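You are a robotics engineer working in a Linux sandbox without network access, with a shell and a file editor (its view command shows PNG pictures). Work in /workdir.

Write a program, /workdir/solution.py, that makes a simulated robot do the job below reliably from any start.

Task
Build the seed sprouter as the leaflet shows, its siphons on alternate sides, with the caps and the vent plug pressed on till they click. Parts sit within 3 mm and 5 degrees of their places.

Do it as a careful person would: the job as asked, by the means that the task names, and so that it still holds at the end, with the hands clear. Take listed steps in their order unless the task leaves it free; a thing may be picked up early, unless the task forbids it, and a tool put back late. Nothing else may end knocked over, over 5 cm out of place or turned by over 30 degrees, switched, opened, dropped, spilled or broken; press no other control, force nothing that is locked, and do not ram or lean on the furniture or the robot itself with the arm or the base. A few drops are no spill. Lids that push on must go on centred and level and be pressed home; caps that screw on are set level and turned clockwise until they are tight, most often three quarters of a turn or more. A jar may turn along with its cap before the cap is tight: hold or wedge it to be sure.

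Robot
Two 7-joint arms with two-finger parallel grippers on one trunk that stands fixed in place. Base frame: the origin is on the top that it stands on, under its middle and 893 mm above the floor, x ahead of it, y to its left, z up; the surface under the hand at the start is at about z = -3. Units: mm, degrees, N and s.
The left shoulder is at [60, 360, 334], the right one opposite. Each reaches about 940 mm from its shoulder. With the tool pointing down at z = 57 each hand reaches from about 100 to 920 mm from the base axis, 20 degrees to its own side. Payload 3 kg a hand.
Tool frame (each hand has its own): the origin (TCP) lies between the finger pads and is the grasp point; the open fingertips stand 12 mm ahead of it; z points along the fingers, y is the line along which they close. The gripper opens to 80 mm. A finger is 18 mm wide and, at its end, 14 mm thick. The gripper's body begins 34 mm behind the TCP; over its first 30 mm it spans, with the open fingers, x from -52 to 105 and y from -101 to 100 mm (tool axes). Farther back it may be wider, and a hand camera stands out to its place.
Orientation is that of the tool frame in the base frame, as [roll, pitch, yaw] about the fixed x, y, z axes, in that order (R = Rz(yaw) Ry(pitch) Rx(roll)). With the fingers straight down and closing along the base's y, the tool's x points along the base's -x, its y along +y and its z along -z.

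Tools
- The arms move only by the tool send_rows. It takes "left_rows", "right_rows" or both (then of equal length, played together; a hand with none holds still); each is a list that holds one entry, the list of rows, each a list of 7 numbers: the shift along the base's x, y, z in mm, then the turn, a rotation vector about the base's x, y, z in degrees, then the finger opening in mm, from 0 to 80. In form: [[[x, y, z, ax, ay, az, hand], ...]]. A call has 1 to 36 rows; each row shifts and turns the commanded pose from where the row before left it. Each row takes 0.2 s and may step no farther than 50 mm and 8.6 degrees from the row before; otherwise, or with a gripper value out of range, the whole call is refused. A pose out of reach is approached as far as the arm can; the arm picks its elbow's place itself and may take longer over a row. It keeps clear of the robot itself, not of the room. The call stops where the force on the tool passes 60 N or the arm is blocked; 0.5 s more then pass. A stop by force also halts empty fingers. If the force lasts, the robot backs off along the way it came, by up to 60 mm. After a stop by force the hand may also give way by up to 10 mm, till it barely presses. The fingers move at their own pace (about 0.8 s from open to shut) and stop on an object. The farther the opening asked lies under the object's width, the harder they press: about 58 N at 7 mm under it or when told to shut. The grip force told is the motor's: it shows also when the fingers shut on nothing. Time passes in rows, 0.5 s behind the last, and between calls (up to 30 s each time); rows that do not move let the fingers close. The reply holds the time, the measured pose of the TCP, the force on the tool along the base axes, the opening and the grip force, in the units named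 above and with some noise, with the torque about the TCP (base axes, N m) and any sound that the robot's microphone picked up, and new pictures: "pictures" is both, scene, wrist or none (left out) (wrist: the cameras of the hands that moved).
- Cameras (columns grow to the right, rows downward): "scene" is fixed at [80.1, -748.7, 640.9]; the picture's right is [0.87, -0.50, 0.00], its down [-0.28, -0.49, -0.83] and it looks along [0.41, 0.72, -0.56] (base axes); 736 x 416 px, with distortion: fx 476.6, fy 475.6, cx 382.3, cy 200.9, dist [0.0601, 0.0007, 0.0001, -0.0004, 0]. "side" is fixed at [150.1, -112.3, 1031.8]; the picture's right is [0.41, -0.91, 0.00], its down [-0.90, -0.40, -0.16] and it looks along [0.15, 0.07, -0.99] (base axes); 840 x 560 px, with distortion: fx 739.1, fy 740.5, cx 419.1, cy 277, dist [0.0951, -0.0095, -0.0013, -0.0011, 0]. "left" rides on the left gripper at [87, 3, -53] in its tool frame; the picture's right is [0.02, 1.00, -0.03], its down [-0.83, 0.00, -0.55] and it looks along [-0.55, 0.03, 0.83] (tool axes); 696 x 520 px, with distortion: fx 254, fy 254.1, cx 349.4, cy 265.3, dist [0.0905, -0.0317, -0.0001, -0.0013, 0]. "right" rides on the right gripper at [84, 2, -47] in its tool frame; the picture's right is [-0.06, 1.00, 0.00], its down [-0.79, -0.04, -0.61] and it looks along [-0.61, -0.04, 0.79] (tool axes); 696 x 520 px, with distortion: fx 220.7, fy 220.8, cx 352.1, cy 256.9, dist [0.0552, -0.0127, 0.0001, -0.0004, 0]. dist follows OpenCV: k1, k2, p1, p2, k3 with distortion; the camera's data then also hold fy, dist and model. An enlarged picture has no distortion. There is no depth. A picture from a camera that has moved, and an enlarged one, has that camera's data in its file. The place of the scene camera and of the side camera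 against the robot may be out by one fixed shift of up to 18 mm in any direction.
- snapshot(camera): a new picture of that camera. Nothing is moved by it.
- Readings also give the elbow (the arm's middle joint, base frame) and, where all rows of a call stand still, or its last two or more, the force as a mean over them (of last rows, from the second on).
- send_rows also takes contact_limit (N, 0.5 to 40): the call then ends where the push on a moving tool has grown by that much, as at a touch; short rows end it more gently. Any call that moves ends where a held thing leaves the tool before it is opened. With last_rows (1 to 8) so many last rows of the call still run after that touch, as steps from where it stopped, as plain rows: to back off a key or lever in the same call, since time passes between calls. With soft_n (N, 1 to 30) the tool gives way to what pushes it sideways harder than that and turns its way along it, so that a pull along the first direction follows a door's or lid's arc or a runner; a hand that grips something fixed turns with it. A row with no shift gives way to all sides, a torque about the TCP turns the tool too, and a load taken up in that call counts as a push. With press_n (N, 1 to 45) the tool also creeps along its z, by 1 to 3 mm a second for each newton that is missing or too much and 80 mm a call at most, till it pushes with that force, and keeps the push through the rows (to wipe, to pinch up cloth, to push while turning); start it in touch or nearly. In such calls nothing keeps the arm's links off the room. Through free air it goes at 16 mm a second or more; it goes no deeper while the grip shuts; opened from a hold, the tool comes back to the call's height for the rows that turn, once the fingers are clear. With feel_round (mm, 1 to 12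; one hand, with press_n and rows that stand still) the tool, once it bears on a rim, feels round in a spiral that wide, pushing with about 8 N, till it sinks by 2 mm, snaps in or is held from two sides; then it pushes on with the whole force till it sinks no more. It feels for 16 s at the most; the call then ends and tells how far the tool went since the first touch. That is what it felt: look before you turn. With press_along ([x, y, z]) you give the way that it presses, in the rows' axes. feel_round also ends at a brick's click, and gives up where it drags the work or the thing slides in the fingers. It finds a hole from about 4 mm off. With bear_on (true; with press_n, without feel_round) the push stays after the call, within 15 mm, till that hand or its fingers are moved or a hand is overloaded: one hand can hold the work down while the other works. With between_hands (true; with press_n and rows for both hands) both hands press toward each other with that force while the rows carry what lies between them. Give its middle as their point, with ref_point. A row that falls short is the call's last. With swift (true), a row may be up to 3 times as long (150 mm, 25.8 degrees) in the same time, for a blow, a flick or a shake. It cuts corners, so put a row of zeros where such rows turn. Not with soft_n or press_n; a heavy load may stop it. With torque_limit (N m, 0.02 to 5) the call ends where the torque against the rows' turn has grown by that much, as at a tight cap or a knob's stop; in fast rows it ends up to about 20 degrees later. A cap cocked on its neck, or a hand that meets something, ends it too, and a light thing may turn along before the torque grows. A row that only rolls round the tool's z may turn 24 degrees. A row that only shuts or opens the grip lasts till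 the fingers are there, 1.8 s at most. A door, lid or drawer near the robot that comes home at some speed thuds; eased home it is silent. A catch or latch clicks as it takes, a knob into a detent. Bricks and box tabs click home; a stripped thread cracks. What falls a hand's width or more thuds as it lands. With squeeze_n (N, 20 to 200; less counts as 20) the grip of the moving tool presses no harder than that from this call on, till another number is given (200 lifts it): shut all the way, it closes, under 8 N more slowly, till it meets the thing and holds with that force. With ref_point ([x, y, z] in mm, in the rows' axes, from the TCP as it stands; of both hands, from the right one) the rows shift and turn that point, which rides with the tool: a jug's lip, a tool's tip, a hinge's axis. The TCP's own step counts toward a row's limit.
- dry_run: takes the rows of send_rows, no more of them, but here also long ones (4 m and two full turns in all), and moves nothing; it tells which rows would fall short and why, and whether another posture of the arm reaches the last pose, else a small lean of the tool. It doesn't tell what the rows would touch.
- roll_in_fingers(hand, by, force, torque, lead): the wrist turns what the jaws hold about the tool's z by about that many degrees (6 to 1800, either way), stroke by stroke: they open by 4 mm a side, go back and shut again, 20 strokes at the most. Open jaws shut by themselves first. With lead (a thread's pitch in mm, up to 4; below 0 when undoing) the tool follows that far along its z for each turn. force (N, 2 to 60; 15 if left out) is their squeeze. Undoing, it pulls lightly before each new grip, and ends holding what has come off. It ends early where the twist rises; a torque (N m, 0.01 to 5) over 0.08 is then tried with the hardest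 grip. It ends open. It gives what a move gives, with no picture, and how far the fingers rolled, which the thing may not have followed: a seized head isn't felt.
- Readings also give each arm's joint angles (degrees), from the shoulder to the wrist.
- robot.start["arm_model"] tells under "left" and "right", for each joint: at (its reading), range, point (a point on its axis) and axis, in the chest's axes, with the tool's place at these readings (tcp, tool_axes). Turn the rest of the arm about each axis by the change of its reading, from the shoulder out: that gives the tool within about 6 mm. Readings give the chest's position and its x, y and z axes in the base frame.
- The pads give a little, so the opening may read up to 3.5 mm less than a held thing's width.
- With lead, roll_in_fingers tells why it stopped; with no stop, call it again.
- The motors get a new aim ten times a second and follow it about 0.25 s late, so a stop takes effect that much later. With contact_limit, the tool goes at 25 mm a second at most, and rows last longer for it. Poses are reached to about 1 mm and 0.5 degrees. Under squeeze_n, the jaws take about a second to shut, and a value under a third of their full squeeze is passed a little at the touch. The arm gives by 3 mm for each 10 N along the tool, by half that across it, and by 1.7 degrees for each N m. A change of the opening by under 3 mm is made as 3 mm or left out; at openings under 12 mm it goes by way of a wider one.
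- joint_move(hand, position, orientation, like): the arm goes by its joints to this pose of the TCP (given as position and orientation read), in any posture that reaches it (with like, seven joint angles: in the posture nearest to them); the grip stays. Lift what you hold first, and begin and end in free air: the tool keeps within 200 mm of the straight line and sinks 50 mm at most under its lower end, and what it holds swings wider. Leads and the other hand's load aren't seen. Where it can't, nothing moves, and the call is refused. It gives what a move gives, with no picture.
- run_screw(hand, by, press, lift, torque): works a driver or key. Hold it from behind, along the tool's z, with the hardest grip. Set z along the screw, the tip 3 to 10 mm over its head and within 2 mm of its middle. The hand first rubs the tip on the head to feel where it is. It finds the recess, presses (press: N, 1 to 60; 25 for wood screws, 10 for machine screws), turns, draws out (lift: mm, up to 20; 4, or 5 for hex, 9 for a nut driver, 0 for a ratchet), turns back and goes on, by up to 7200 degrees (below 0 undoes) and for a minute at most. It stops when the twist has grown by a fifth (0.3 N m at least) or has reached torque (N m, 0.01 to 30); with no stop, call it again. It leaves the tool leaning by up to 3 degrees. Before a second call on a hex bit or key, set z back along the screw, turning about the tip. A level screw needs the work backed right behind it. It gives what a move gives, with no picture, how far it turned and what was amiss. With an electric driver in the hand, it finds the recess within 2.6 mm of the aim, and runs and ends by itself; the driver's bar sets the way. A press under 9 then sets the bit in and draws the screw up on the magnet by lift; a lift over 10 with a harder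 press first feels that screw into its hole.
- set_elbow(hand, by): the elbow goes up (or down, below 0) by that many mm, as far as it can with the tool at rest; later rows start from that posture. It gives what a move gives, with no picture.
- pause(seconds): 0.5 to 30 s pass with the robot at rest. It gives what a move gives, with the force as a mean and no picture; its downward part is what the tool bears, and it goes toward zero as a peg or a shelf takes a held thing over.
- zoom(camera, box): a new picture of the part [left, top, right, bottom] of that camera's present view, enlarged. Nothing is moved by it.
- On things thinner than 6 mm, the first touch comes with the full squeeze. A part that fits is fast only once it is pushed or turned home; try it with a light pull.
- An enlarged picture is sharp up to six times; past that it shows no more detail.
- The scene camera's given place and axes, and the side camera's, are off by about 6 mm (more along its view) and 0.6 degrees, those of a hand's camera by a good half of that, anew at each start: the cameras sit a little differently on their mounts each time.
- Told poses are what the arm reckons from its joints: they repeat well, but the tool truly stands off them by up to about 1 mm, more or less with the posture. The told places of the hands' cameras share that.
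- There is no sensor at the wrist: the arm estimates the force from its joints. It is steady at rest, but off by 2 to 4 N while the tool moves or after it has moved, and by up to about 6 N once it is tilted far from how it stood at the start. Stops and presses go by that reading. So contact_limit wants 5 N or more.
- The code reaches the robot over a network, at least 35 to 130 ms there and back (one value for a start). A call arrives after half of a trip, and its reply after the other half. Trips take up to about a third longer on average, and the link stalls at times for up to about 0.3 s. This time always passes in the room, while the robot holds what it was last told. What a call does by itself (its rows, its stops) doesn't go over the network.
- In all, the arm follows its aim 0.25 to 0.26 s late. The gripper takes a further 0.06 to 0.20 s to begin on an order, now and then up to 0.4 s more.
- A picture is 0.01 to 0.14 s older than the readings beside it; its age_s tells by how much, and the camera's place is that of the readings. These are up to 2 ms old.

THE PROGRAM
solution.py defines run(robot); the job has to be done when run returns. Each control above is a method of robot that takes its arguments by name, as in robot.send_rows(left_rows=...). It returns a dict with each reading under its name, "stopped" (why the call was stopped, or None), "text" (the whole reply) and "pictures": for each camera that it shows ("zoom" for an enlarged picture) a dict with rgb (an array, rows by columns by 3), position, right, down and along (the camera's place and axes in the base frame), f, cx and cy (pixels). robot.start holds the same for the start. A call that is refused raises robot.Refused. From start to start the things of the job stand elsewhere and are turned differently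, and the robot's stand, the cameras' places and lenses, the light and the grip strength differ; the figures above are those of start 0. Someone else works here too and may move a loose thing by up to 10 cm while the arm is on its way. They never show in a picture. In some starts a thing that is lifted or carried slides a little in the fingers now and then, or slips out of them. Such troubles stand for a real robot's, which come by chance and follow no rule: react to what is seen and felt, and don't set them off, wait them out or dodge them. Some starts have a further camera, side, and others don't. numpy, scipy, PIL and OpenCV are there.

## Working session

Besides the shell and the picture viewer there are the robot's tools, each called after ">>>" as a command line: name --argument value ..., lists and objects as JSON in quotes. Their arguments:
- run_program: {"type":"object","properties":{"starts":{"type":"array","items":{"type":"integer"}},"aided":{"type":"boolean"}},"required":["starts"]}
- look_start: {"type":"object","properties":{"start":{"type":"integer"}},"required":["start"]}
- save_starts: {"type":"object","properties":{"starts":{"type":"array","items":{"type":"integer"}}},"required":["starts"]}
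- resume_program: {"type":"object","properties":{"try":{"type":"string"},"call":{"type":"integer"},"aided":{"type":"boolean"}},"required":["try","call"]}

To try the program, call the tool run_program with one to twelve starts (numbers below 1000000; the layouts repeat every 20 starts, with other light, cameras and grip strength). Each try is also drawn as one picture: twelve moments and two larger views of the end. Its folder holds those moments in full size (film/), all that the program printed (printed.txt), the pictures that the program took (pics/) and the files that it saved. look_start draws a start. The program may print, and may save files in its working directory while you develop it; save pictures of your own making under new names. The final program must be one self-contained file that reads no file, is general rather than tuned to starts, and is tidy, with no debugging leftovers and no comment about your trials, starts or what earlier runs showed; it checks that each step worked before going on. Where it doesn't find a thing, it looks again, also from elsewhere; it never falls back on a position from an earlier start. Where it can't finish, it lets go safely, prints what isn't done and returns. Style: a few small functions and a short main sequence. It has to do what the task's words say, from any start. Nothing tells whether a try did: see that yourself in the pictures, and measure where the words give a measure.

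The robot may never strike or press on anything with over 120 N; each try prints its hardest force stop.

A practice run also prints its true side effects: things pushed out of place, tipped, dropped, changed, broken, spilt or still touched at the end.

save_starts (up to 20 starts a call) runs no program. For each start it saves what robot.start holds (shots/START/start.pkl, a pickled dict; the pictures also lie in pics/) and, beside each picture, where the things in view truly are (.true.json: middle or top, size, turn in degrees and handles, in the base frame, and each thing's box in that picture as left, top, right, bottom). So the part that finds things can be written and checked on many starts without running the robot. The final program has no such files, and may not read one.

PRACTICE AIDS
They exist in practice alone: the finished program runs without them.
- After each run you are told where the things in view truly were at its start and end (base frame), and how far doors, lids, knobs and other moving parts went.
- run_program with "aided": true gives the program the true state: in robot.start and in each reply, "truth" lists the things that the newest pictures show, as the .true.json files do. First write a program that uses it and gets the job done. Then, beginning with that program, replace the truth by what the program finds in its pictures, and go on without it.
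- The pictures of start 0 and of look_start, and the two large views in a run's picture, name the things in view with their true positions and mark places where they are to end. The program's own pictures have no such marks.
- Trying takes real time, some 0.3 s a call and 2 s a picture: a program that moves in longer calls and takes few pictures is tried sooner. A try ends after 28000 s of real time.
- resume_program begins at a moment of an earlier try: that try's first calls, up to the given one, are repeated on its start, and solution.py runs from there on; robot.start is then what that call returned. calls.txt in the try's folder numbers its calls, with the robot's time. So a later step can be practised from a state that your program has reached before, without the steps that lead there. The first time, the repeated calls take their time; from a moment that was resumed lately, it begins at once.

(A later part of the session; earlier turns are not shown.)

```bash
cd /workdir && sed -n 331,800p src/5_job.py; cat src/9_dev.py; cat dev/mk.sh; ls src dev
```

```text
                self.loose.remove(part)
                ends = turned(part, base.pose @ seat(part, base, siphon_right))
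                way = not part.stance and not part.overlaps(base) and self.plan(part, ends)
                if way:
                    return self.mount(part, base, *way)
                self.move_aside(part, ends)
            except self.mishaps as mishap:
                print(f"Looking again for the {kinds[0].name}: {mishap}")
                if str(mishap)[:6] == "no arm" and attempt > 2 or "not found" in str(mishap) and attempt > 1: break  #DEV
                for arm in self.arms:
                    arm.give_up()
        raise Trouble(f"the {kinds[0].name} could not be fitted")


def run(robot):
    bench, left = Bench(robot), [*TIERS, CAP, CAP, CAP, LID, PLUG]
    try:
        bench.prepare()
        (lower, middle, upper), siphon_right = bench.read_leaflet()
        left = [lower, CAP, middle, CAP, upper, CAP, LID, PLUG]
        while left:
            bench.add(left, siphon_right)
            left.pop(0)
        bench.confirm(bench.arms[0], bench.stack[-2])
        print("The sprouter is built.")
    except bench.mishaps as mishap:
        print(f"Not done: {mishap}. Still to be fitted: {', '.join(kind.name for kind in left) or 'nothing'}.")
    for arm in bench.arms:
        with suppress(*bench.mishaps):
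            arm.give_up()
            bench.park(arm)


# ================= development wrapper
import pickle as _pk, traceback as _tb
np.set_printoptions(precision=2, suppress=True, linewidth=220)
_log = open("log.txt", "w")
def log(*a):
    print(*[round(float(x), 2) if isinstance(x, (float, np.floating)) else x for x in a], file=_log, flush=True)
    if a and str(a[0]).startswith("!"): print(*a)
class _Proxy:
    def __init__(s, r): s.r = r; s.start = r.start; s.Refused = r.Refused; s.n = 0
    def __getattr__(s, name):
        def call(**k):
            s.n += 1
            r = getattr(s.r, name)(**k)
            if name in ("zoom", "snapshot"):
                for p in r["pictures"].values(): p["n"] = s.n
            elif name == "dry_run": log("  ", s.n, "dry", list(k)[0], r["text"][:170])
            else:
                h = k.get("hand") or ("left" if "left_rows" in k else "right")
                extra = {a: b for a, b in r.items() if not a.startswith(("left_", "right_", "chest", "head ", "text", "pict", "clock", "truth")) and "joints allow" not in a and b is not None and not a.startswith("stopped in")}
                if "stopped" in extra: extra["stopped"] = "contact" if "as was asked" in extra["stopped"] else extra["stopped"][11:220]
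                log("  ", s.n, r.get("clock"), name[:5], h[0], {a: b for a, b in k.items() if a in ("contact_limit", "press_n", "feel_round")} or "", r[h + "_position"], "F", r[h + "_force"], "w", r[h + "_grip_width"], "q", np.int32(r[h + "_joint angles"]), extra or "")
            return r
        return call
_vi = View.__init__
def _init(s, p, m): _vi(s, p, m); s.n = p.get("n"); s.rgb = p["rgb"]; s.mount = m; s.hidden = []
View.__init__ = _init
_vh = View.hide
def _hide(s, p): _vh(s, p); s.hidden.append(p)
View.hide = _hide
_fit = fit; _fits = []
def fit(part, views, spread, reach, *a, **k):
    new = _fit(part, views, spread, reach, *a, **k); q = new.support
    who = _tb.extract_stack()[-2].name
    if "fit_fallen" in [f.name for f in _tb.extract_stack()]: return new
    log("fit", who, part.name, [v.n for v in views], "score", part.support, "q", q, coords(new.pose), "d", coords(inverse(part.pose) @ new.pose), round(new.scale * 110, 2))
    _fits.append(dict(who=who, part=dict(vars(part)), new=new.pose, q=q, spread=spread, reach=reach, more=(a, k), views=[(v.n, v.mount, v.hidden) for v in views]))
    return new
_ff = fit_fallen
def fit_fallen(part, views):
    new = _ff(part, views)
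    log("fit fallen", part.name, [v.n for v in views], "score", part.support, "q", new.support, new.stance, coords(new.pose), "d", coords(inverse(part.pose) @ new.pose))
    _fits.append(dict(who="fallen", part=dict(vars(part)), new=new.pose, stance=new.stance, q=new.support, views=[(v.n, v.mount, v.hidden) for v in views]))
    return new
import builtins as _b
def print(*a, **k):
    if k: return _b.print(*a, **k)
    t = " ".join(map(str, a)).replace("Looking again for the ", "")
    if "held thing left" in t: t = t.split(":")[0] + ": SLIPPED OUT"
    _b.print(t[:700 if "Traceback" in t or "File" in t else 130]); _b.print("PRINT", t, file=_log, flush=True)
SABOTAGE = dict(tier=0.7, lid=1, plug=1)
_sd = Bench.set_down
def _drop(s, arm, held, end):
    if not hasattr(s, "rng"): s.rng = np.random.default_rng(int(abs(arm.robot.start["left_position"][0]) * 10) + SEED); s.dropped = set()
    key = len(s.stack)
    if key in s.dropped or s.rng.random() > SABOTAGE.get(held.name.split()[-1], 0):
        s.dropped.add(key); return _sd(s, arm, held, end)
    s.dropped.add(key)
    arm.move(raised(arm.aim, 20), step=8)
    poses = arm.through(s.route(arm, arm.aim, raised(end @ inverse(held.pose), 45), held))
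    k = s.rng.integers(0, len(poses))
    arm.move(*poses[:k + 1])
    print("DROP", held.name, coords(inverse(s.board) @ arm.pose @ held.pose)[:3].round())
    arm.grip(arm.width + 8)
    raise Trouble("test drop")
Bench.set_down = _drop
SEED = 0
TIP = {6: ("cap", 2)}
_add = Bench.add
def _tip(s, kinds, side):
    n = TIP.get(len(s.stack), 0)
    if n:
        kind, n = n
        if not s.loose: s.survey(kinds, None)
        part = [p for p in s.loose if p.name == kind][0]
        s.loose.remove(part)
        for i in range(n):
            ends = [raised(place, 3) @ part.resting(part.stance + 68) @ inverse(part.resting(part.stance)) for place in s.free_places(part)]
            way = s.plan(part, ends)
            if not way: break
            s.carry(part, *way)
            c = way[2] @ part.resting(part.stance) @ frame(z=(part.low + part.top) / 2)
            guess = replace(part, pose=frame(*c[:2, 3], s.board[2, 3]), stance=0)
            v = s.look_down(s.arms[int(c[1, 3] < 0)], guess.at([0, 0, 300]), replace(guess, scale=8).hull() * [1, 1, 0])
            part = s.examine(candidates(v, guess, guess.pose, [[-38, -38], [38, 38]], 1)[0])
            print("TIPPED", kind, part.stance, round(part.support, 2), coords(inverse(s.board) @ part.pose).round(), "head", np.degrees(np.arctan2(*(inverse(s.board) @ c)[1::-1, 2])).round())
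        s.loose.insert(0, part)
    return _add(s, kinds, side)
Bench.add = _tip
_cand = candidates
def candidates(view, kind, ground, region, count):
    c = _cand(view, kind, ground, region, count)
    _fits.append(dict(who="cand", part=dict(vars(kind)), ground=ground, region=region, views=[(view.n, view.mount, view.hidden)]))
    return c
_me = mount_error
def mount_error(v):
    m = _me(v); log("mount", coords(m)); return m
_run = run
def run(robot):
    try: _run(_Proxy(robot))
    except Exception: log("!", _tb.format_exc()[-700:])
    _pk.dump(_fits, open("fits.pkl", "wb"))
cd /workdir
if [ "$1" = final ]; then cat src/[1-8]_*.py | grep -v '#DEV' | grep -v -E '^\s*log\(' > solution.py; else cat src/[1-9]_*.py > solution.py; fi
python3 -m py_compile solution.py
dev:
base.py
cal0.py
cal008.pkl
ed.py
io_.py
leaf.py
lib.py
m.py
meas.py
mk.sh
mock.py
ov.py
refit.py
stats.py
truth.py
x.py

src:
1_parts.py
2_vision.py
3_arm.py
4_plan.py
5_job.py
9_dev.py
```

```bash
cd /workdir && cp -r src bak/src020 && sed -i 's/^SABOTAGE = .*/SABOTAGE = {}/; s/^TIP = .*/TIP = {}/' src/9_dev.py && sh dev/mk.sh && grep -n '^SABOTAGE\|^TIP' solution.py
```

```text
956:SABOTAGE = {}
973:TIP = {}
```

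>>> run_program --starts '[100,101,102,103,104,105,106,107,108,109,110,111]'

```text
start 100: the program ran to its end; ended at 509 s after 274 calls; force stops 0; side effects: none; picture: runs/021_start100/film.png
truly, at the start (base frame, mm): sprouting tier middle [425.0, -354.0, 24.0], turned 74.0 degrees; sprouting tier middle [393.0, -183.0, 24.0], turned -159.0 degrees; sprouting tier middle [316.0, 273.0, 24.0], turned 95.0 degrees; sprouter lid middle [346.0, 120.0, 19.0], turned -173.0 degrees; siphon cap middle [231.0, 124.0, 14.0], turned 105.0 degrees; siphon cap middle [226.0, 91.0, 14.0], turned 44.0 degrees; siphon cap middle [284.0, -218.0, 14.0], turned -168.0 degrees; vent plug middle [323.0, -354.0, 17.0], turned 9.0 degrees; sprouter leaflet middle [565.0, -15.0, 124.0], turned -81.0 degrees; drip dish middle [350.0, -47.0, 30.0], turned -81.0 degrees; sprouter kit board middle [321.0, -52.0, 7.0], turned -81.0 degrees
truly, at the end (base frame, mm): sprouting tier middle [351.0, -46.0, 67.0], turned -81.0 degrees; sprouting tier middle [351.0, -46.0, 96.0], turned 100.0 degrees; sprouting tier middle [351.0, -46.0, 126.0], turned -80.0 degrees; sprouter lid middle [351.0, -47.0, 151.0], turned -170.0 degrees; siphon cap middle [355.0, -71.0, 67.0], turned 124.0 degrees; siphon cap middle [347.0, -21.0, 97.0], turned -16.0 degrees; siphon cap middle [355.0, -72.0, 127.0], turned -128.0 degrees; vent plug middle [351.0, -47.0, 167.0], turned 39.0 degrees; misting bottle trigger middle [188.0, 492.0, 182.0], turned to -0.0 degrees (shut 0.0, open 20.0); misting bottle middle [158.0, 492.0, 112.0], turned 179.0 degrees
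truly, parts that move: misting bottle trigger turns from 0 (shut) to 20 (open) degrees: -0 at the start, -0 to -0 on the way, -0 at the end
The sprouter is built.

start 101: the program ran to its end; ended at 559 s after 314 calls; force stops 0; side effects: none; picture: runs/021_start101/film.png
truly, at the start (base frame, mm): sprouting tier middle [411.0, 169.0, 17.0], turned -82.0 degrees; sprouting tier middle [431.0, 329.0, 17.0], turned 73.0 degrees; sprouting tier middle [368.0, -132.0, 17.0], turned 86.0 degrees; sprouter lid middle [345.0, -268.0, 12.0], turned 178.0 degrees; siphon cap middle [304.0, 231.0, 7.0], turned 39.0 degrees; siphon cap middle [293.0, 187.0, 7.0], turned 126.0 degrees; siphon cap middle [227.0, -118.0, 7.0], turned 8.0 degrees; vent plug middle [211.0, -251.0, 11.0], turned -99.0 degrees; sprouter leaflet middle [594.0, 19.0, 119.0], turned -98.0 degrees; drip dish middle [363.0, 30.0, 23.0], turned -99.0 degrees; sprouter kit board middle [334.0, 35.0, 0.0], turned -99.0 degrees; misting bottle middle [355.0, 602.0, 105.0], turned 161.0 degrees
truly, at the end (base frame, mm): sprouting tier middle [362.0, 30.0, 59.0], turned -99.0 degrees; sprouting tier middle [362.0, 31.0, 89.0], turned 81.0 degrees; sprouting tier middle [362.0, 31.0, 119.0], turned -100.0 degrees; sprouter lid middle [361.0, 31.0, 143.0], turned -100.0 degrees; siphon cap middle [358.0, 5.0, 60.0], turned 39.0 degrees; siphon cap middle [366.0, 56.0, 90.0], turned 46.0 degrees; siphon cap middle [358.0, 6.0, 119.0], turned 8.0 degrees; vent plug middle [361.0, 31.0, 159.0], turned -50.0 degrees; misting bottle middle [355.0, 602.0, 105.0], turned 161.0 degrees
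truly, parts that move: misting bottle trigger turns from 0 (shut) to 20 (open) degrees: -0 at the start, -0 to -0 on the way, -0 at the end
The sprouter is built.

start 102: the program ran to its end; ended at 637 s after 326 calls; force stops 0; side effects: none; picture: runs/021_start102/film.png
truly, at the start (base frame, mm): sprouting tier middle [346.0, -332.0, 17.0], turned 179.0 degrees; sprouting tier middle [394.0, 84.0, 17.0], turned -76.0 degrees; sprouting tier middle [422.0, 224.0, 17.0], turned 17.0 degrees; sprouter lid middle [355.0, -194.0, 12.0], turned 8.0 degrees; siphon cap middle [273.0, 172.0, 8.0], turned -169.0 degrees; siphon cap middle [262.0, 114.0, 8.0], turned 81.0 degrees; siphon cap middle [210.0, -214.0, 8.0], turned -146.0 degrees; vent plug middle [214.0, -345.0, 12.0], turned 102.0 degrees; sprouter leaflet middle [598.0, -100.0, 119.0], turned -97.0 degrees; drip dish middle [352.0, -55.0, 24.0], turned -96.0 degrees; sprouter kit board middle [322.0, -51.0, 0.0], turned -96.0 degrees
truly, at the end (base frame, mm): sprouting tier middle [352.0, -55.0, 60.0], turned -96.0 degrees; sprouting tier middle [353.0, -54.0, 90.0], turned 84.0 degrees; sprouting tier middle [354.0, -53.0, 120.0], turned -96.0 degrees; sprouter lid middle [355.0, -53.0, 145.0], turned -6.0 degrees; siphon cap middle [349.0, -80.0, 61.0], turned -89.0 degrees; siphon cap middle [356.0, -28.0, 90.0], turned 81.0 degrees; siphon cap middle [351.0, -79.0, 120.0], turned -126.0 degrees; vent plug middle [355.0, -53.0, 160.0], turned -175.0 degrees; misting bottle middle [315.0, 517.0, 105.0], turned 164.0 degrees
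truly, parts that move: misting bottle trigger turns from 0 (shut) to 20 (open) degrees: -0 at the start, -0 to -0 on the way, -0 at the end
! FELT plug [-0.76 -0.28  8.11 -1.29 -0.2   0.4 ] 0 [1.5 1.7 7.1]
! FELT plug [-3.61 -1.77  2.23  1.1  -0.2  -0.2 ] 0 [0.5 1.8 0.7]
plug: the plug does not go down into its place
! FELT plug [ 2.09 -1.27 -0.46 -0.3  -0.08  0.09] 1 [-0.2  1.   1.8]
The sprouter is built.

start 103: the program ran to its end; ended at 567 s after 313 calls; force stops 0; side effects: none; picture: runs/021_start103/film.png
truly, at the start (base frame, mm): sprouting tier middle [432.0, -335.0, 17.0], turned -47.0 degrees; sprouting tier middle [401.0, -187.0, 17.0], turned 113.0 degrees; sprouting tier middle [329.0, 125.0, 17.0], turned 105.0 degrees; sprouter lid middle [297.0, 261.0, 12.0], turned 93.0 degrees; siphon cap middle [191.0, 143.0, 8.0], turned 97.0 degrees; siphon cap middle [213.0, 75.0, 8.0], turned 17.0 degrees; siphon cap middle [278.0, -226.0, 8.0], turned -60.0 degrees; vent plug middle [294.0, -328.0, 10.0], turned -68.0 degrees; sprouter leaflet middle [568.0, -26.0, 118.0], turned -77.0 degrees; drip dish middle [342.0, -36.0, 24.0], turned -77.0 degrees
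truly, at the end (base frame, mm): sprouting tier middle [342.0, -35.0, 59.0], turned -77.0 degrees; sprouting tier middle [341.0, -34.0, 89.0], turned 104.0 degrees; sprouting tier middle [341.0, -34.0, 118.0], turned -76.0 degrees; sprouter lid middle [340.0, -34.0, 143.0], turned 104.0 degrees; siphon cap middle [348.0, -60.0, 60.0], turned -162.0 degrees; siphon cap middle [335.0, -10.0, 89.0], turned 117.0 degrees; siphon cap middle [347.0, -59.0, 119.0], turned 1.0 degrees; vent plug middle [340.0, -34.0, 158.0], turned -51.0 degrees; misting bottle trigger middle [144.0, 491.0, 175.0], turned to -0.0 degrees (shut 0.0, open 20.0)
truly, parts that move: misting bottle trigger turns from 0 (shut) to 20 (open) degrees: -0 at the start, -0 to -0 on the way, -0 at the end
The sprouter is built.

start 104: the program ran to its end; ended at 491 s after 262 calls; force stops 0; side effects: none; picture: runs/021_start104/film.png
truly, at the start (base frame, mm): sprouting tier middle [404.0, 180.0, 23.0], turned 90.0 degrees; sprouting tier middle [359.0, -135.0, 23.0], turned -80.0 degrees; sprouting tier middle [431.0, 321.0, 23.0], turned -90.0 degrees; sprouter lid middle [325.0, -285.0, 18.0], turned -102.0 degrees; siphon cap middle [286.0, 225.0, 13.0], turned -23.0 degrees; siphon cap middle [287.0, 168.0, 13.0], turned -132.0 degrees; siphon cap middle [243.0, -119.0, 13.0], turned -86.0 degrees; vent plug middle [207.0, -254.0, 17.0], turned -99.0 degrees; misting bottle trigger middle [371.0, 591.0, 181.0], turned to -0.0 degrees (shut 0.0, open 20.0); sprouter leaflet middle [579.0, 13.0, 127.0], turned -99.0 degrees; misting bottle middle [343.0, 601.0, 111.0], turned 161.0 degrees; drip dish middle [356.0, 29.0, 29.0], turned -99.0 degrees; sprouter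 kit board middle [327.0, 33.0, 6.0], turned -99.0 degrees
truly, at the end (base frame, mm): sprouting tier middle [357.0, 29.0, 65.0], turned -99.0 degrees; sprouting tier middle [357.0, 29.0, 95.0], turned 81.0 degrees; sprouting tier middle [356.0, 29.0, 125.0], turned -99.0 degrees; sprouter lid middle [356.0, 30.0, 149.0], turned -99.0 degrees; siphon cap middle [353.0, 4.0, 66.0], turned -31.0 degrees; siphon cap middle [361.0, 55.0, 96.0], turned -153.0 degrees; siphon cap middle [352.0, 4.0, 125.0], turned -108.0 degrees; vent plug middle [356.0, 30.0, 165.0], turned -50.0 degrees; misting bottle middle [343.0, 601.0, 111.0], turned 161.0 degrees
truly, parts that move: misting bottle trigger turns from 0 (shut) to 20 (open) degrees: -0 at the start, -0 to -0 on the way, -0 at the end
The sprouter is built.

start 105: the program ran to its end; ended at 504 s after 261 calls; force stops 0; side effects: none; picture: runs/021_start105/film.png
truly, at the start (base frame, mm): sprouting tier middle [373.0, -369.0, 22.0], turned 141.0 degrees; sprouting tier middle [364.0, 97.0, 22.0], turned 121.0 degrees; sprouting tier middle [394.0, -200.0, 22.0], turned 88.0 degrees; sprouter lid middle [363.0, 247.0, 17.0], turned 179.0 degrees; siphon cap middle [257.0, 141.0, 12.0], turned -70.0 degrees; siphon cap middle [264.0, 61.0, 12.0], turned -55.0 degrees; siphon cap middle [262.0, -248.0, 12.0], turned -44.0 degrees; vent plug middle [272.0, -374.0, 16.0], turned -87.0 degrees; sprouter leaflet middle [596.0, -64.0, 123.0], turned -86.0 degrees; drip dish middle [362.0, -68.0, 28.0], turned -87.0 degrees; sprouter kit board middle [332.0, -69.0, 5.0], turned -87.0 degrees
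truly, at the end (base frame, mm): sprouting tier middle [363.0, -67.0, 64.0], turned -87.0 degrees; sprouting tier middle [362.0, -67.0, 94.0], turned 93.0 degrees; sprouting tier middle [362.0, -66.0, 124.0], turned -87.0 degrees; sprouter lid middle [363.0, -66.0, 148.0], turned -177.0 degrees; siphon cap middle [364.0, -93.0, 65.0], turned -129.0 degrees; siphon cap middle [361.0, -41.0, 95.0], turned -55.0 degrees; siphon cap middle [364.0, -92.0, 124.0], turned 18.0 degrees; vent plug middle [363.0, -66.0, 164.0], turned -37.0 degrees; misting bottle middle [236.0, 491.0, 110.0], turned 173.0 degrees
truly, parts that move: misting bottle trigger turns from 0 (shut) to 20 (open) degrees: -0 at the start, -0 to -0 on the way, -0 at the end
The sprouter is built.

start 106: the program ran to its end; ended at 550 s after 319 calls; force stops 0; side effects: none; picture: runs/021_start106/film.png
truly, at the start (base frame, mm): sprouting tier middle [338.0, -268.0, 18.0], turned 89.0 degrees; sprouting tier middle [376.0, 186.0, 18.0], turned -16.0 degrees; sprouting tier middle [358.0, 27.0, 18.0], turned 78.0 degrees; sprouter lid middle [320.0, -415.0, 13.0], turned -141.0 degrees; siphon cap middle [237.0, 101.0, 9.0], turned 0.0 degrees; siphon cap middle [233.0, 19.0, 9.0], turned 23.0 degrees; siphon cap middle [207.0, -283.0, 9.0], turned -96.0 degrees; vent plug middle [176.0, -390.0, 11.0], turned 115.0 degrees; sprouter leaflet middle [552.0, -138.0, 123.0], turned -96.0 degrees; drip dish middle [324.0, -116.0, 24.0], turned -95.0 degrees; sprouter kit board middle [295.0, -114.0, 1.0], turned -95.0 degrees
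truly, at the end (base frame, mm): sprouting tier middle [326.0, -117.0, 60.0], turned -95.0 degrees; sprouting tier middle [376.0, 186.0, 18.0], turned -16.0 degrees; sprouting tier middle [358.0, 27.0, 18.0], turned 78.0 degrees; sprouter lid middle [320.0, -415.0, 13.0], turned -141.0 degrees; siphon cap middle [239.0, 191.0, 9.0], turned 1.0 degrees; siphon cap middle [233.0, 19.0, 9.0], turned 23.0 degrees; siphon cap middle [207.0, -283.0, 9.0], turned -96.0 degrees; vent plug middle [176.0, -390.0, 11.0], turned 115.0 degrees; drip dish middle [325.0, -116.0, 24.0], turned -95.0 degrees; sprouter kit board middle [295.0, -114.0, 1.0], turned -95.0 degrees; sprouter leaflet middle [552.0, -138.0, 123.0], turned -96.0 degrees
truly, parts that move: misting bottle trigger turns from 0 (shut) to 20 (open) degrees: -0 at the start, -0 to -0 on the way, -0 at the end
cap: the fingers missed the cap
cap: the left arm fell short
cap: the left arm fell short
cap: the left arm fell short
cap: the left arm fell short
cap: the left arm fell short
cap: the left arm fell short
cap: the left arm fell short
cap: the left arm fell short
cap: the left arm fell short
Not done: the cap could not be fitted. Still to be fitted: cap, orange tier, cap, purple tier, cap, lid, plug.

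start 107: the program ran to its end; ended at 552 s after 294 calls; force stops 0; side effects: none; picture: runs/021_start107/film.png
truly, at the start (base frame, mm): sprouting tier middle [384.0, -205.0, 23.0], turned 100.0 degrees; sprouting tier middle [321.0, 238.0, 23.0], turned 83.0 degrees; sprouting tier middle [341.0, 105.0, 23.0], turned 94.0 degrees; sprouter lid middle [393.0, -353.0, 18.0], turned -120.0 degrees; siphon cap middle [200.0, 126.0, 14.0], turned -76.0 degrees; siphon cap middle [222.0, 68.0, 14.0], turned 47.0 degrees; siphon cap middle [280.0, -225.0, 14.0], turned 10.0 degrees; vent plug middle [294.0, -366.0, 18.0], turned -80.0 degrees; sprouter leaflet middle [554.0, 38.0, 126.0], turned -80.0 degrees; drip dish middle [341.0, -54.0, 29.0], turned -80.0 degrees; sprouter kit board middle [313.0, -59.0, 6.0], turned -80.0 degrees
truly, at the end (base frame, mm): sprouting tier middle [343.0, -55.0, 65.0], turned -80.0 degrees; sprouting tier middle [343.0, -55.0, 94.0], turned 100.0 degrees; sprouting tier middle [343.0, -55.0, 124.0], turned -80.0 degrees; sprouter lid middle [342.0, -54.0, 148.0], turned -80.0 degrees; siphon cap middle [347.0, -80.0, 66.0], turned 21.0 degrees; siphon cap middle [339.0, -30.0, 95.0], turned 145.0 degrees; siphon cap middle [347.0, -80.0, 124.0], turned 70.0 degrees; vent plug middle [342.0, -54.0, 163.0], turned -50.0 degrees
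! FELT plug [ 1.72 -3.79  0.28 -0.09  0.07  0.29] 0 [1.9 0.5 1.7]
The sprouter is built.

start 108: the program ran to its end; ended at 572 s after 309 calls; force stops 0; side effects: none; picture: runs/021_start108/film.png
truly, at the start (base frame, mm): sprouting tier middle [353.0, 198.0, 19.0], turned 0.0 degrees; sprouting tier middle [333.0, -257.0, 19.0], turned 86.0 degrees; sprouting tier middle [338.0, 48.0, 19.0], turned 87.0 degrees; sprouter lid middle [309.0, -395.0, 14.0], turned -108.0 degrees; siphon cap middle [225.0, 104.0, 10.0], turned -69.0 degrees; siphon cap middle [232.0, 39.0, 10.0], turned -21.0 degrees; siphon cap middle [189.0, -262.0, 10.0], turned -164.0 degrees; vent plug middle [183.0, -381.0, 12.0], turned -162.0 degrees; sprouter leaflet middle [549.0, -191.0, 122.0], turned -92.0 degrees
truly, at the end (base frame, mm): sprouting tier middle [317.0, -107.0, 61.0], turned -92.0 degrees; sprouting tier middle [318.0, -107.0, 91.0], turned 88.0 degrees; sprouting tier middle [318.0, -106.0, 120.0], turned -92.0 degrees; sprouter lid middle [319.0, -105.0, 144.0], turned -2.0 degrees; siphon cap middle [316.0, -133.0, 62.0], turned -128.0 degrees; siphon cap middle [319.0, -81.0, 91.0], turned -104.0 degrees; siphon cap middle [317.0, -131.0, 120.0], turned -87.0 degrees; vent plug middle [319.0, -105.0, 160.0], turned -62.0 degrees; misting bottle middle [242.0, 460.0, 108.0], turned 167.0 degrees; sprouter leaflet middle [549.0, -191.0, 122.0], turned -92.0 degrees
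truly, parts that move: misting bottle trigger turns from 0 (shut) to 20 (open) degrees: -0 at the start, -0 to -0 on the way, -0 at the end
The sprouter is built.

start 109: the program ran to its end; ended at 538 s after 283 calls; force stops 0; side effects: none; picture: runs/021_start109/film.png
truly, at the start (base frame, mm): sprouting tier middle [416.0, 33.0, 20.0], turned 75.0 degrees; sprouting tier middle [357.0, -276.0, 20.0], turned -3.0 degrees; sprouting tier middle [439.0, 182.0, 20.0], turned 63.0 degrees; sprouter lid middle [297.0, -421.0, 15.0], turned 71.0 degrees; siphon cap middle [299.0, 97.0, 10.0], turned 87.0 degrees; siphon cap middle [289.0, 30.0, 10.0], turned -69.0 degrees; siphon cap middle [213.0, -245.0, 10.0], turned 7.0 degrees; vent plug middle [191.0, -369.0, 13.0], turned -99.0 degrees; misting bottle trigger middle [390.0, 448.0, 178.0], turned to -0.0 degrees (shut 0.0, open 20.0); sprouter leaflet middle [564.0, -220.0, 120.0], turned -100.0 degrees; misting bottle middle [362.0, 458.0, 108.0], turned 160.0 degrees; drip dish middle [359.0, -114.0, 26.0], turned -100.0 degrees; sprouter kit board middle [329.0, -109.0, 3.0], turned -100.0 degrees
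truly, at the end (base frame, mm): sprouting tier middle [359.0, -115.0, 63.0], turned -101.0 degrees; sprouting tier middle [359.0, -114.0, 93.0], turned 79.0 degrees; sprouting tier middle [358.0, -113.0, 123.0], turned -101.0 degrees; sprouter lid middle [358.0, -113.0, 147.0], turned -101.0 degrees; siphon cap middle [354.0, -140.0, 63.0], turned 87.0 degrees; siphon cap middle [364.0, -89.0, 93.0], turned -69.0 degrees; siphon cap middle [353.0, -139.0, 123.0], turned 66.0 degrees; vent plug middle [358.0, -113.0, 163.0], turned -110.0 degrees; misting bottle trigger middle [390.0, 448.0, 178.0], turned to -0.0 degrees (shut 0.0, open 20.0); misting bottle middle [362.0, 458.0, 108.0], turned 160.0 degrees; sprouter leaflet middle [564.0, -220.0, 120.0], turned -100.0 degrees
truly, parts that move: misting bottle trigger turns from 0 (shut) to 20 (open) degrees: -0 at the start, -0 to -0 on the way, -0 at the end
The sprouter is built.

start 110: the program ran to its end; ended at 514 s after 278 calls; force stops 0; side effects: none; picture: runs/021_start110/film.png
truly, at the start (base frame, mm): sprouting tier middle [358.0, 66.0, 17.0], turned 95.0 degrees; sprouting tier middle [359.0, 233.0, 17.0], turned 101.0 degrees; sprouting tier middle [374.0, -381.0, 17.0], turned 127.0 degrees; sprouter lid middle [377.0, -212.0, 12.0], turned 100.0 degrees; siphon cap middle [230.0, 137.0, 8.0], turned 36.0 degrees; siphon cap middle [251.0, 54.0, 8.0], turned 134.0 degrees; siphon cap middle [254.0, -235.0, 8.0], turned -55.0 degrees; vent plug middle [256.0, -372.0, 12.0], turned -88.0 degrees; sprouter leaflet middle [593.0, -43.0, 114.0], turned -85.0 degrees; drip dish middle [347.0, -66.0, 24.0], turned -88.0 degrees; sprouter kit board middle [318.0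, -67.0, 0.0], turned -88.0 degrees
truly, at the end (base frame, mm): sprouting tier middle [347.0, -66.0, 60.0], turned -87.0 degrees; sprouting tier middle [346.0, -65.0, 89.0], turned 93.0 degrees; sprouting tier middle [347.0, -65.0, 119.0], turned -88.0 degrees; sprouter lid middle [348.0, -65.0, 144.0], turned 93.0 degrees; siphon cap middle [348.0, -91.0, 60.0], turned 57.0 degrees; siphon cap middle [345.0, -40.0, 90.0], turned 114.0 degrees; siphon cap middle [348.0, -90.0, 120.0], turned 4.0 degrees; vent plug middle [348.0, -65.0, 160.0], turned -27.0 degrees; misting bottle trigger middle [253.0, 489.0, 175.0], turned to -0.0 degrees (shut 0.0, open 20.0); misting bottle middle [223.0, 493.0, 105.0], turned 172.0 degrees
truly, parts that move: misting bottle trigger turns from 0 (shut) to 20 (open) degrees: -0 at the start, -0 to -0 on the way, -0 at the end
The sprouter is built.

start 111: the program ran to its end; ended at 523 s after 283 calls; force stops 0; side effects: none; picture: runs/021_start111/film.png
truly, at the start (base frame, mm): sprouting tier middle [334.0, 101.0, 19.0], turned 95.0 degrees; sprouting tier middle [375.0, -197.0, 19.0], turned 83.0 degrees; sprouting tier middle [319.0, 252.0, 19.0], turned 84.0 degrees; sprouter lid middle [371.0, -364.0, 14.0], turned 90.0 degrees; siphon cap middle [208.0, 145.0, 10.0], turned 8.0 degrees; siphon cap middle [211.0, 71.0, 10.0], turned -151.0 degrees; siphon cap middle [222.0, -229.0, 10.0], turned 110.0 degrees; vent plug middle [267.0, -369.0, 14.0], turned -83.0 degrees; sprouter leaflet middle [565.0, -61.0, 117.0], turned -87.0 degrees; misting bottle middle [167.0, 487.0, 108.0], turned 177.0 degrees
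truly, at the end (base frame, mm): sprouting tier middle [334.0, -60.0, 61.0], turned -83.0 degrees; sprouting tier middle [335.0, -60.0, 91.0], turned 97.0 degrees; sprouting tier middle [335.0, -59.0, 120.0], turned -83.0 degrees; sprouter lid middle [334.0, -58.0, 144.0], turned 97.0 degrees; siphon cap middle [338.0, -86.0, 62.0], turned 14.0 degrees; siphon cap middle [332.0, -34.0, 91.0], turned -56.0 degrees; siphon cap middle [338.0, -84.0, 122.0], turned 171.0 degrees; vent plug middle [334.0, -58.0, 160.0], turned -13.0 degrees; misting bottle trigger middle [197.0, 485.0, 177.0], turned to -0.0 degrees (shut 0.0, open 20.0); misting bottle middle [167.0, 487.0, 108.0], turned 177.0 degrees
truly, parts that move: misting bottle trigger turns from 0 (shut) to 20 (open) degrees: -0 at the start, -0 to -0 on the way, -0 at the end
The sprouter is built.
```

```bash
cd /workdir && n=$(grep -n 'PLAN cap' runs/021_start106/log.txt | head -1 | cut -d: -f1); sed -n "$((n-3)),$((n+75))p" runs/021_start106/log.txt | cut -c1-230
```

```text
   92 155.8 send_ l  [470.4, 469.4, 399.8] F [1.1, -0.5, 2.2] w 80.0 q [-31 -24  14 133   6  71 -20] 
   93 157.0 joint l  [470.2, 470.1, 400.1] F [1.1, -1.2, 1.5] w 80.0 q [-15 -24   0 133   0  70 -15] 
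   94 dry right_rows every row is in reach
PLAN cap right [  0.   0.  15. 100.   0.   0.]
   95 161.8 send_ r  [366.0, -100.7, 159.7] F [-1.2, 0.5, -0.9] w 80.0 q [  9  11  27 131   4  71  14] 
fit inspect green tier [96] score 0.99 q 1.0 [ 325.85 -117.26   42.19  -94.99   -0.02    0.04] d [ 1.08 -0.44  0.58  0.03 -0.02  0.04] 107.38
RESULT green tier right [ 1.08 -0.44  0.58  0.03 -0.02  0.04] 1.0
DRIFT [ 1.48 -0.41]
   97 166.1 send_ r  [470.9, -470.6, 399.3] F [0.3, 0.3, -0.3] w 80.0 q [-14 -23   0 133   0  70 -14] 
   98 166.9 joint r  [469.7, -469.8, 400.4] F [0.5, 1.2, -0.7] w 80.0 q [-14 -24   0 133   0  70 -14] 
   99 173.1 send_ r  [237.5, 102.7, 74.7] F [-0.6, 0.3, -0.9] w 80.0 q [ 27  25  37 136 -34  27  88] 
fit take cap [100] score 0.98 q 1.0 [237.2  100.38  -0.05 -94.9    0.    -0.  ] d [ 1.45 -0.13 -0.    0.    0.    0.  ] 107.38
   101 174.8 send_ r  [237.6, 102.6, 74.7] F [-0.6, 0.2, -0.9] w 31.0 q [ 27  25  37 136 -34  27  88] 
   102 176.4 send_ r  [237.2, 101.1, 44.9] F [-1.1, 0.6, -0.8] w 31.0 q [ 30  30  33 134 -41  25  93] 
   103 178.2 send_ r {'contact_limit': 12} [237.2, 100.6, 15.1] F [-0.9, 0.7, -0.5] w 31.0 q [ 33  34  28 132 -45  22  96] 
   104 179.8 send_ r  [236.9, 100.4, 14.7] F [-0.7, 0.7, -0.1] w 0.0 q [ 34  34  28 132 -45  22  96] 
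PRINT cap: the fingers missed the cap
   105 181.5 send_ r  [237.1, 100.2, 74.5] F [-0.4, 1.5, -0.8] w 0.0 q [ 26  25  37 136 -35  27  89] 
   106 187.3 send_ r  [471.0, -469.4, 400.4] F [-0.7, 0.3, -0.5] w 0.0 q [-21 -24   5 133   2  70 -17] 
   107 188.3 joint r  [469.9, -469.7, 400.1] F [-0.9, 1.1, -0.7] w 0.0 q [-15 -24   0 133   0  70 -15] 
   108 192.5 send_ l  [372.3, 81.5, 306.7] F [0.9, 0.1, 0.8] w 80.0 q [  7   0  29 119   8  93  13] 
fit survey orange tier [110] score 0.76 q 1.0 [377.02 186.96   0.26 -16.02  -0.     0.  ] d [-0.44 -3.3   0.27  0.92 -0.    0.  ] 107.38
siphon [1.   0.24 0.13 0.12]
fit survey purple tier [111] score 0.72 q 1.0 [358.57  27.94   0.   -11.85  -0.    -0.  ] d [-1.87  0.64  0.01 -0.91 -0.   -0.  ] 107.38
siphon [0.04 1.   0.04 0.03]
fit survey cap [112] score 0.79 q 0.88 [233.38  19.52  -0.07 -94.85  -0.    -0.  ] d [-0.66  1.21 -0.06  0.09 -0.   -0.  ] 107.38
fit survey cap [113] score 0.78 q 0.95 [239.83 191.66  -0.08 -94.9    0.    -0.  ] d [ 1.28  0.81 -0.07  0.05  0.   -0.  ] 107.38
fit survey cap [114] score 0.47 q 0.38 [346.58 251.76  -0.02 -95.06   0.    -0.  ] d [ 4.2  -0.01 -0.01 -0.12  0.   -0.  ] 107.38
fit survey cap [115] score 0.43 q 0.41 [439.7  225.07  -0.03 -94.93   0.     0.  ] d [ 4.78 -1.94 -0.02  0.01  0.    0.  ] 107.38
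fit survey lid [116] score 0.35 q 0.27 [233.22  82.28   0.   -94.91  -0.    -0.  ] d [ 1.82 -1.36  0.01  0.03 -0.   -0.  ] 107.38
fit survey plug [117] score 0.46 q 0.51 [410.31  58.11   0.   -95.03  -0.    -0.  ] d [ 0.65 -1.84  0.01 -0.09 -0.   -0.  ] 107.38
fit survey plug [118] score 0.44 q 0.43 [430.55 219.55  -0.04 -94.93   0.     0.  ] d [ 2.06 -2.58 -0.03  0.01  0.    0.  ] 107.38
   119 198.1 send_ l  [468.6, 470.7, 398.8] F [-0.1, -3.1, 2.7] w 80.0 q [-15 -24   0 133   0  70 -15] 
   120 198.9 joint l  [469.7, 470.1, 399.3] F [-0.1, -0.8, 2.3] w 80.0 q [-15 -24   0 133   0  70 -15] 
   121 201.7 send_ r  [339.7, -323.7, 307.9] F [-0.9, -0.2, 0.0] w 0.0 q [ -7 -22  12 143   4  93  -2] 
   122 203.5 send_ r  [339.7, -323.8, 307.9] F [-0.9, -0.3, 0.1] w 79.4 q [ -7 -22  12 143   4  93  -2] 
fit survey cap [124] score 0.79 q 0.98 [ 206.25 -284.06   -0.06  -95.02    0.     -0.  ] d [ 0.12  0.32 -0.05 -0.08  0.   -0.  ] 107.38
fit survey lid [125] score 0.91 q 1.0 [ 319.84 -415.97    0.13  -50.63   -0.     -0.  ] d [-0.28  0.06  0.14 -0.69 -0.   -0.  ] 107.38
fit survey plug [126] score 0.51 q 0.94 [ 175.36 -390.86   -0.    -94.76   -0.      0.  ] d [ 0.19 -0.25  0.01  0.18 -0.    0.  ] 107.38
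   127 208.3 send_ r  [262.1, 1.6, 113.5] F [0.2, 0.2, -0.5] w 79.4 q [ 19  21  35 130   2  64  23] 
   129 210.4 send_ r  [300.0, 83.8, 103.5] F [-1.0, -0.6, 0.0] w 79.4 q [ 26  34  32 110  -2  70  28] 
FACE [44.35 44.79 44.71 44.71 44.7  44.64 44.71 44.83 44.89 44.79 44.93 44.95 45.02 45.  ] 0.67
STANCES [0.9  0.51 0.43 0.41 0.41 0.4  0.5  0.5  0.42 0.4  0.4  0.41 0.51]
fit fallen cap [128, 130] score 0.88 q 0.9 0 [232.96  18.22   0.29 -95.86  -0.    -0.  ] d [ 1.33 -0.31  0.36 -1.02 -0.   -0.  ]
   131 216.3 send_ r  [268.1, 176.2, 103.4] F [-0.4, -0.5, -1.7] w 79.4 q [36 45 33 93 -5 77 34] 
   133 218.8 send_ r  [305.6, 258.0, 233.2] F [0.3, -0.6, -0.2] w 79.4 q [ 46  55  32  53  -5 105  37] 
FACE [50.47 50.51 50.48 50.47 50.53 50.47 50.43 50.53 50.41 50.47 50.48 50.43 50.41 50.45] 0.13
STANCES [0.95 0.5  0.39 0.4  0.42 0.42 0.51 0.51 0.42 0.41 0.4  0.4  0.5 ]
fit fallen cap [132, 134] score 0.95 q 0.95 0 [ 239.53  190.27    0.35 -101.12    0.     -0.  ] d [ 1.41 -0.19  0.43 -6.23 -0.    0.  ]
   135 229.2 send_ r  [469.8, -470.8, 400.4] F [-1.1, 1.3, -0.1] w 79.4 q [-10 -24  -3 133  -1  70 -14] 
   136 230.1 joint r  [470.1, -469.7, 399.7] F [-0.8, 0.4, 0.5] w 79.4 q [-14 -23   0 133   0  70 -14] 
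   137 237.6 send_ l  [241.2, -319.3, 113.6] F [0.9, -0.4, 0.4] w 80.0 q [ 62  80  31  21 -11 107  38] {'left hand out of reach, approached as far as the arm can': 'row 33 (row 33: the arm is stretched; short by 8.0 mm and 0.0 deg
PRINT cap: the left arm fell short
   138 239.3 send_ l  [240.6, -318.0, 174.2] F [0.3, -2.0, 2.1] w 80.0 q [ 61  71  25  30  -3 108  38] 
   139 243.9 send_ l  [371.9, 80.8, 308.6] F [1.4, -0.8, 0.9] w 80.0 q [ 20   0  16 119   8  93  13] 
fit survey orange tier [141] score 0.74 q 1.0 [377.17 186.99   0.18 -16.02  -0.     0.  ] d [-0.3  -3.23  0.19  0.92 -0.    0.  ] 107.38
siphon [1.   0.17 0.09 0.07]
fit survey purple tier [142] score 0.71 q 1.0 [358.72  28.11  -0.03 -11.86  -0.    -0.  ] d [-1.76  0.84 -0.01 -0.92 -0.   -0.  ] 107.38
siphon [0.03 1.   0.02 0.06]
fit survey cap [143] score 0.77 q 0.88 [233.55  19.62  -0.07 -94.58  -0.    -0.  ] d [-0.79  1.36 -0.06  0.36 -0.   -0.  ] 107.38
fit survey cap [144] score 0.77 q 0.98 [239.91 191.73  -0.09 -95.42   0.    -0.  ] d [ 1.2   0.87 -0.08 -0.48  0.   -0.  ] 107.38
fit survey cap [145] score 0.46 q 0.36 [346.68 251.87  -0.02 -95.07   0.    -0.  ] d [ 4.09  0.07 -0.01 -0.12  0.   -0.  ] 107.38
fit survey cap [146] score 0.42 q 0.38 [439.65 225.19  -0.03 -94.96   0.    -0.  ] d [ 4.67 -2.   -0.02 -0.02  0.   -0.  ] 107.38
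fit survey plug [147] score 0.45 q 0.5 [410.58  58.17  -0.01 -95.08  -0.    -0.  ] d [ 0.57 -1.59  0.   -0.13 -0.   -0.  ] 107.38
fit survey plug [148] score 0.41 q 0.45 [430.6  219.63  -0.04 -94.92   0.     0.  ] d [ 1.98 -2.55 -0.03  0.02  0.    0.  ] 107.38
fit survey plug [149] score 0.39 q 0.38 [350.83 242.27  -0.03 -95.04   0.     0.  ] d [ 2.3   0.03 -0.02 -0.1   0.    0.  ] 107.38
   150 249.6 send_ l  [468.5, 469.8, 400.0] F [0.2, -3.0, -0.2] w 80.0 q [ -2 -24 -10 133  -4  70 -10] 
   151 250.7 joint l  [470.1, 469.9, 399.9] F [1.2, -2.3, 0.4] w 80.0 q [-15 -24   0 133   0  70 -15] 
   152 253.5 send_ r  [339.2, -323.8, 307.7] F [-0.4, -0.2, -0.1] w 79.4 q [ -5 -22  11 143   4  93  -1] 
fit survey cap [154] score 0.78 q 0.99 [ 206.47 -283.92   -0.08  -94.95    0.     -0.  ] d [-0.04  0.52 -0.07 -0.01  0.   -0.  ] 107.38
fit survey lid [155] score 0.9 q 1.0 [ 319.98 -415.64    0.05  -50.59   -0.     -0.  ] d [-0.44  0.38  0.06 -0.65 -0.   -0.  ] 107.38
fit survey plug [156] score 0.5 q 0.95 [ 175.64 -390.61   -0.03  -94.77   -0.     -0.  ] d [-0.09  0.01 -0.02  0.17 -0.   -0.  ] 107.38
   157 258.4 send_ r  [262.1, 1.7, 113.1] F [-1.0, 0.1, -0.2] w 79.4 q [ 19  21  35 130   2  64  23] 
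   159 260.4 send_ r  [300.3, 83.4, 102.9] F [-0.3, 0.7, -1.3] w 79.4 q [ 26  34  32 111  -2  70  29] 
FACE [44.76 44.18 44.18 44.12 44.1  44.14 44.19 44.11 44.26 44.24 44.18 44.25 44.35 44.4 ] 0.66
STANCES [0.91 0.51 0.42 0.4  0.37 0.39 0.51 0.5  0.38 0.39 0.4  0.4  0.5 ]
fit fallen cap [158, 160] score 0.88 q 0.91 0 [232.99  18.32  -0.33 -85.49   0.    -0.  ] d [ 1.35 -0.45 -0.26  9.09  0.   -0.  ]
   161 266.3 send_ r  [267.1, 175.9, 103.4] F [0.1, 2.3, -0.5] w 79.4 q [36 45 32 93 -5 77 34] 
   163 268.8 send_ r  [304.8, 257.3, 233.4] F [0.3, 0.4, -0.3] w 79.4 q [ 46  55  31  53  -5 105  37] 
```

```bash
cd /workdir && n=$(grep -n 'PLAN plug' runs/021_start102/log.txt | head -1 | cut -d: -f1); sed -n "$((n-1)),$((n+45))p" runs/021_start102/log.txt | cut -c1-230; grep -h DRIFT runs/021_start102/log.txt | tr '\n' ' '
```

```text
   258 dry left_rows every row is in reach
PLAN plug left [ -0.09   0.51  26.78 -80.   -28.     0.  ]
   259 477.1 send_ l  [391.9, -73.6, 242.0] F [0.1, 0.8, 1.8] w 79.9 q [20 28 32 95  0 91 27] 
fit inspect lid [260] score 0.99 q 0.99 [353.55 -53.42 132.34 -96.93  -0.21   0.16] d [-0.13 -0.52  1.82  0.08 -0.21  0.16] 109.45
RESULT lid left [-0.13 -0.52  1.82  0.08 -0.21  0.16] 0.99
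DRIFT [1.84 0.66]
   261 482.3 send_ l  [470.0, 470.3, 399.8] F [1.2, -1.1, 0.3] w 79.9 q [-14 -23   0 133   0  70 -14] 
   262 483.1 joint l  [470.0, 469.9, 399.8] F [1.2, -0.9, 0.3] w 79.9 q [-14 -23   0 133   0  70 -14] 
   263 490.9 send_ l  [212.6, -345.0, 86.6] F [0.0, 1.2, 0.4] w 79.9 q [  56   55   22   74   10   60 -111] 
fit take plug [264] score 0.96 q 0.66 [ 209.81 -345.45   -1.82  -96.73    0.      0.  ] d [ 0.82 -3.82  0.   -0.    0.    0.  ] 109.45
   265 492.6 send_ l  [212.7, -345.0, 86.7] F [0.1, 1.1, 0.4] w 37.0 q [  56   55   22   74   10   60 -111] 
   266 494.2 send_ l  [208.8, -345.6, 56.4] F [-2.1, 1.5, -1.0] w 37.0 q [  56   59   22   73    9   58 -112] 
   267 496.2 send_ l {'contact_limit': 12} [210.0, -345.3, 25.1] F [-1.7, 2.5, 1.5] w 37.0 q [  57   62   21   71    8   56 -112] 
   268 497.8 send_ l  [210.1, -345.3, 25.2] F [-1.6, 2.7, 1.9] w 22.9 q [  57   62   21   71    8   56 -112] 
fit measure_held plug [269] score 0.66 q 0.0 [ 209.81 -345.45   -1.82  -96.73    0.      0.  ] d [-0.  0.  0.  0.  0. -0.] 109.45
fit <genexpr> plug [269] score 0.66 q 0.0 [ 209.81 -345.45   -1.82  -96.73    0.      0.  ] d [-0.  0.  0.  0.  0. -0.] 109.45
fit <genexpr> plug [269] score 0.0 q 0.0 [ 209.81 -345.45   -1.82  -96.73    0.      0.  ] d [-0.  0.  0.  0.  0. -0.] 109.45
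   270 499.3 send_ l  [210.5, -345.6, 45.4] F [-0.1, -0.3, 0.2] w 22.9 q [  57   60   20   72   10   58 -113] 
   271 503.8 send_ l  [352.0, -52.8, 223.0] F [0.9, -1.8, 1.2] w 22.9 q [ 33  -2  20 144  51  25 -87] 
fit measure_held plug [272] score 0.66 q 0.71 [352.06 -53.15 198.67 -16.97   0.09  -0.02] d [ 0.01 -0.04  2.68 -0.   -0.    0.  ] 109.45
fit <genexpr> plug [272] score 0.66 q 0.71 [352.05 -53.15 198.67 -16.97   0.09  -0.02] d [ 0.01 -0.04  2.68 -0.   -0.    0.  ] 109.45
fit <genexpr> plug [272] score 0.71 q 0.71 [352.05 -53.19 198.67 -16.97   0.09  -0.02] d [ 0.01 -0.04  0.    0.   -0.    0.  ] 109.45
SLID plug [ 1.34 -0.01  2.33 -0.    0.    0.  ] 22.9
   273 505.4 send_ l  [351.4, -52.9, 205.0] F [-0.4, -1.7, 2.5] w 22.9 q [ 33   0  21 144  54  23 -90] 
   274 507.5 send_ l {'contact_limit': 12} [352.7, -53.6, 181.7] F [-1.2, -0.1, 2.2] w 22.9 q [ 33   3  21 143  57  20 -94] {'stopped': 'contact'}
GAP plug [-0.46 -0.38  8.11 -0.09  0.   -0.1 ] 0 [-1.2 -0.1  2.2]
   275 524.4 send_ l {'press_n': 10, 'feel_round': 4} [352.4, -53.5, 181.7] F [1.5, 1.7, 7.1] w 22.9 q [ 33   3  22 143  58  20 -96] {'the left tool went since the first touch': [-0.2, -0.5, 0.0]}
! FELT plug [-0.76 -0.28  8.11 -1.29 -0.2   0.4 ] 0 [1.5 1.7 7.1]
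PRINT ! FELT plug [-0.76 -0.28  8.11 -1.29 -0.2   0.4 ] 0 [1.5 1.7 7.1]
   276 525.8 send_ l  [351.2, -53.9, 199.0] F [0.7, 0.2, -0.5] w 22.9 q [ 33   0  22 144  55  22 -91] 
   277 530.1 send_ l  [213.0, -344.9, 67.4] F [0.7, 1.8, 0.8] w 22.9 q [  55   58   23   74    8   59 -110] 
fit measure_held plug [278] score 0.66 q 0.67 [ 212.76 -344.83   43.12  -95.61    0.56    0.1 ] d [ 0.01 -0.02  2.73 -0.    0.    0.  ] 109.45
fit <genexpr> plug [278] score 0.66 q 0.67 [ 212.76 -344.83   43.12  -95.61    0.56    0.1 ] d [ 0.01 -0.02  2.73 -0.    0.    0.  ] 109.45
fit <genexpr> plug [278] score 0.67 q 0.66 [ 212.74 -344.84   43.12  -95.61    0.56    0.1 ] d [ 0.01 -0.02  0.    0.    0.    0.  ] 109.45
SLID plug [ 1.31  0.    2.4  -0.    0.    0.  ] 22.9
   279 531.7 send_ l  [212.9, -345.8, 49.8] F [-1.2, 1.0, 0.9] w 22.9 q [  56   60   23   72    8   58 -110] 
   280 533.6 send_ l {'contact_limit': 12} [213.9, -345.5, 33.8] F [-0.6, 1.4, 0.8] w 22.9 q [  56   62   23   71    7   57 -111] {'stopped': 'contact'}
GAP plug [-0.11 -0.57 11.33  1.5   0.2  -0.6 ] 0 [-0.6  1.4  0.8]
   281 538.9 send_ l {'press_n': 10, 'feel_round': 4} [210.4, -346.7, 24.7] F [0.5, 1.8, 0.7] w 22.9 q [  56   63   23   71    7   56 -111] {'stopped': 'row 5 (left hand): it sank and bears again, or is held from two sides; the co
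! FELT plug [-3.61 -1.77  2.23  1.1  -0.2  -0.2 ] 0 [0.5 1.8 0.7]
PRINT ! FELT plug [-3.61 -1.77  2.23  1.1  -0.2  -0.2 ] 0 [0.5 1.8 0.7]
   282 540.2 send_ l  [210.4, -346.7, 24.7] F [0.7, 0.8, -1.0] w 34.0 q [  56   63   23   71    7   56 -111] 
   283 541.8 send_ l  [210.5, -346.4, 84.6] F [-0.5, -2.4, -2.1] w 34.0 q [  54   56   25   74    7   59 -109] 
PRINT plug: the plug does not go down into its place
   284 543.4 send_ l  [211.0, -346.5, 144.2] F [-1.3, -0.3, -0.1] w 34.0 q [  53   51   26   75    8   64 -107] 
   285 549.2 send_ l  [405.7, 145.9, 305.5] F [-1.4, 0.3, 1.4] w 34.0 q [ 36   0  -8 121   6  93  10] 
   286 550.8 send_ l  [405.7, 145.7, 305.4] F [-1.5, 0.3, 1.4] w 79.9 q [ 36   0  -8 121   6  93  10] 
DRIFT [ 0.4  -0.08] DRIFT [-0.8   0.14] DRIFT [-0.06 -2.27] DRIFT [-0.08 -1.54] DRIFT [ 1.17 -1.33] DRIFT [ 0.98 -0.94] DRIFT [1.88 2.34] DRIFT [1.84 0.66] DRIFT [ 0.78 -1.38] 
```

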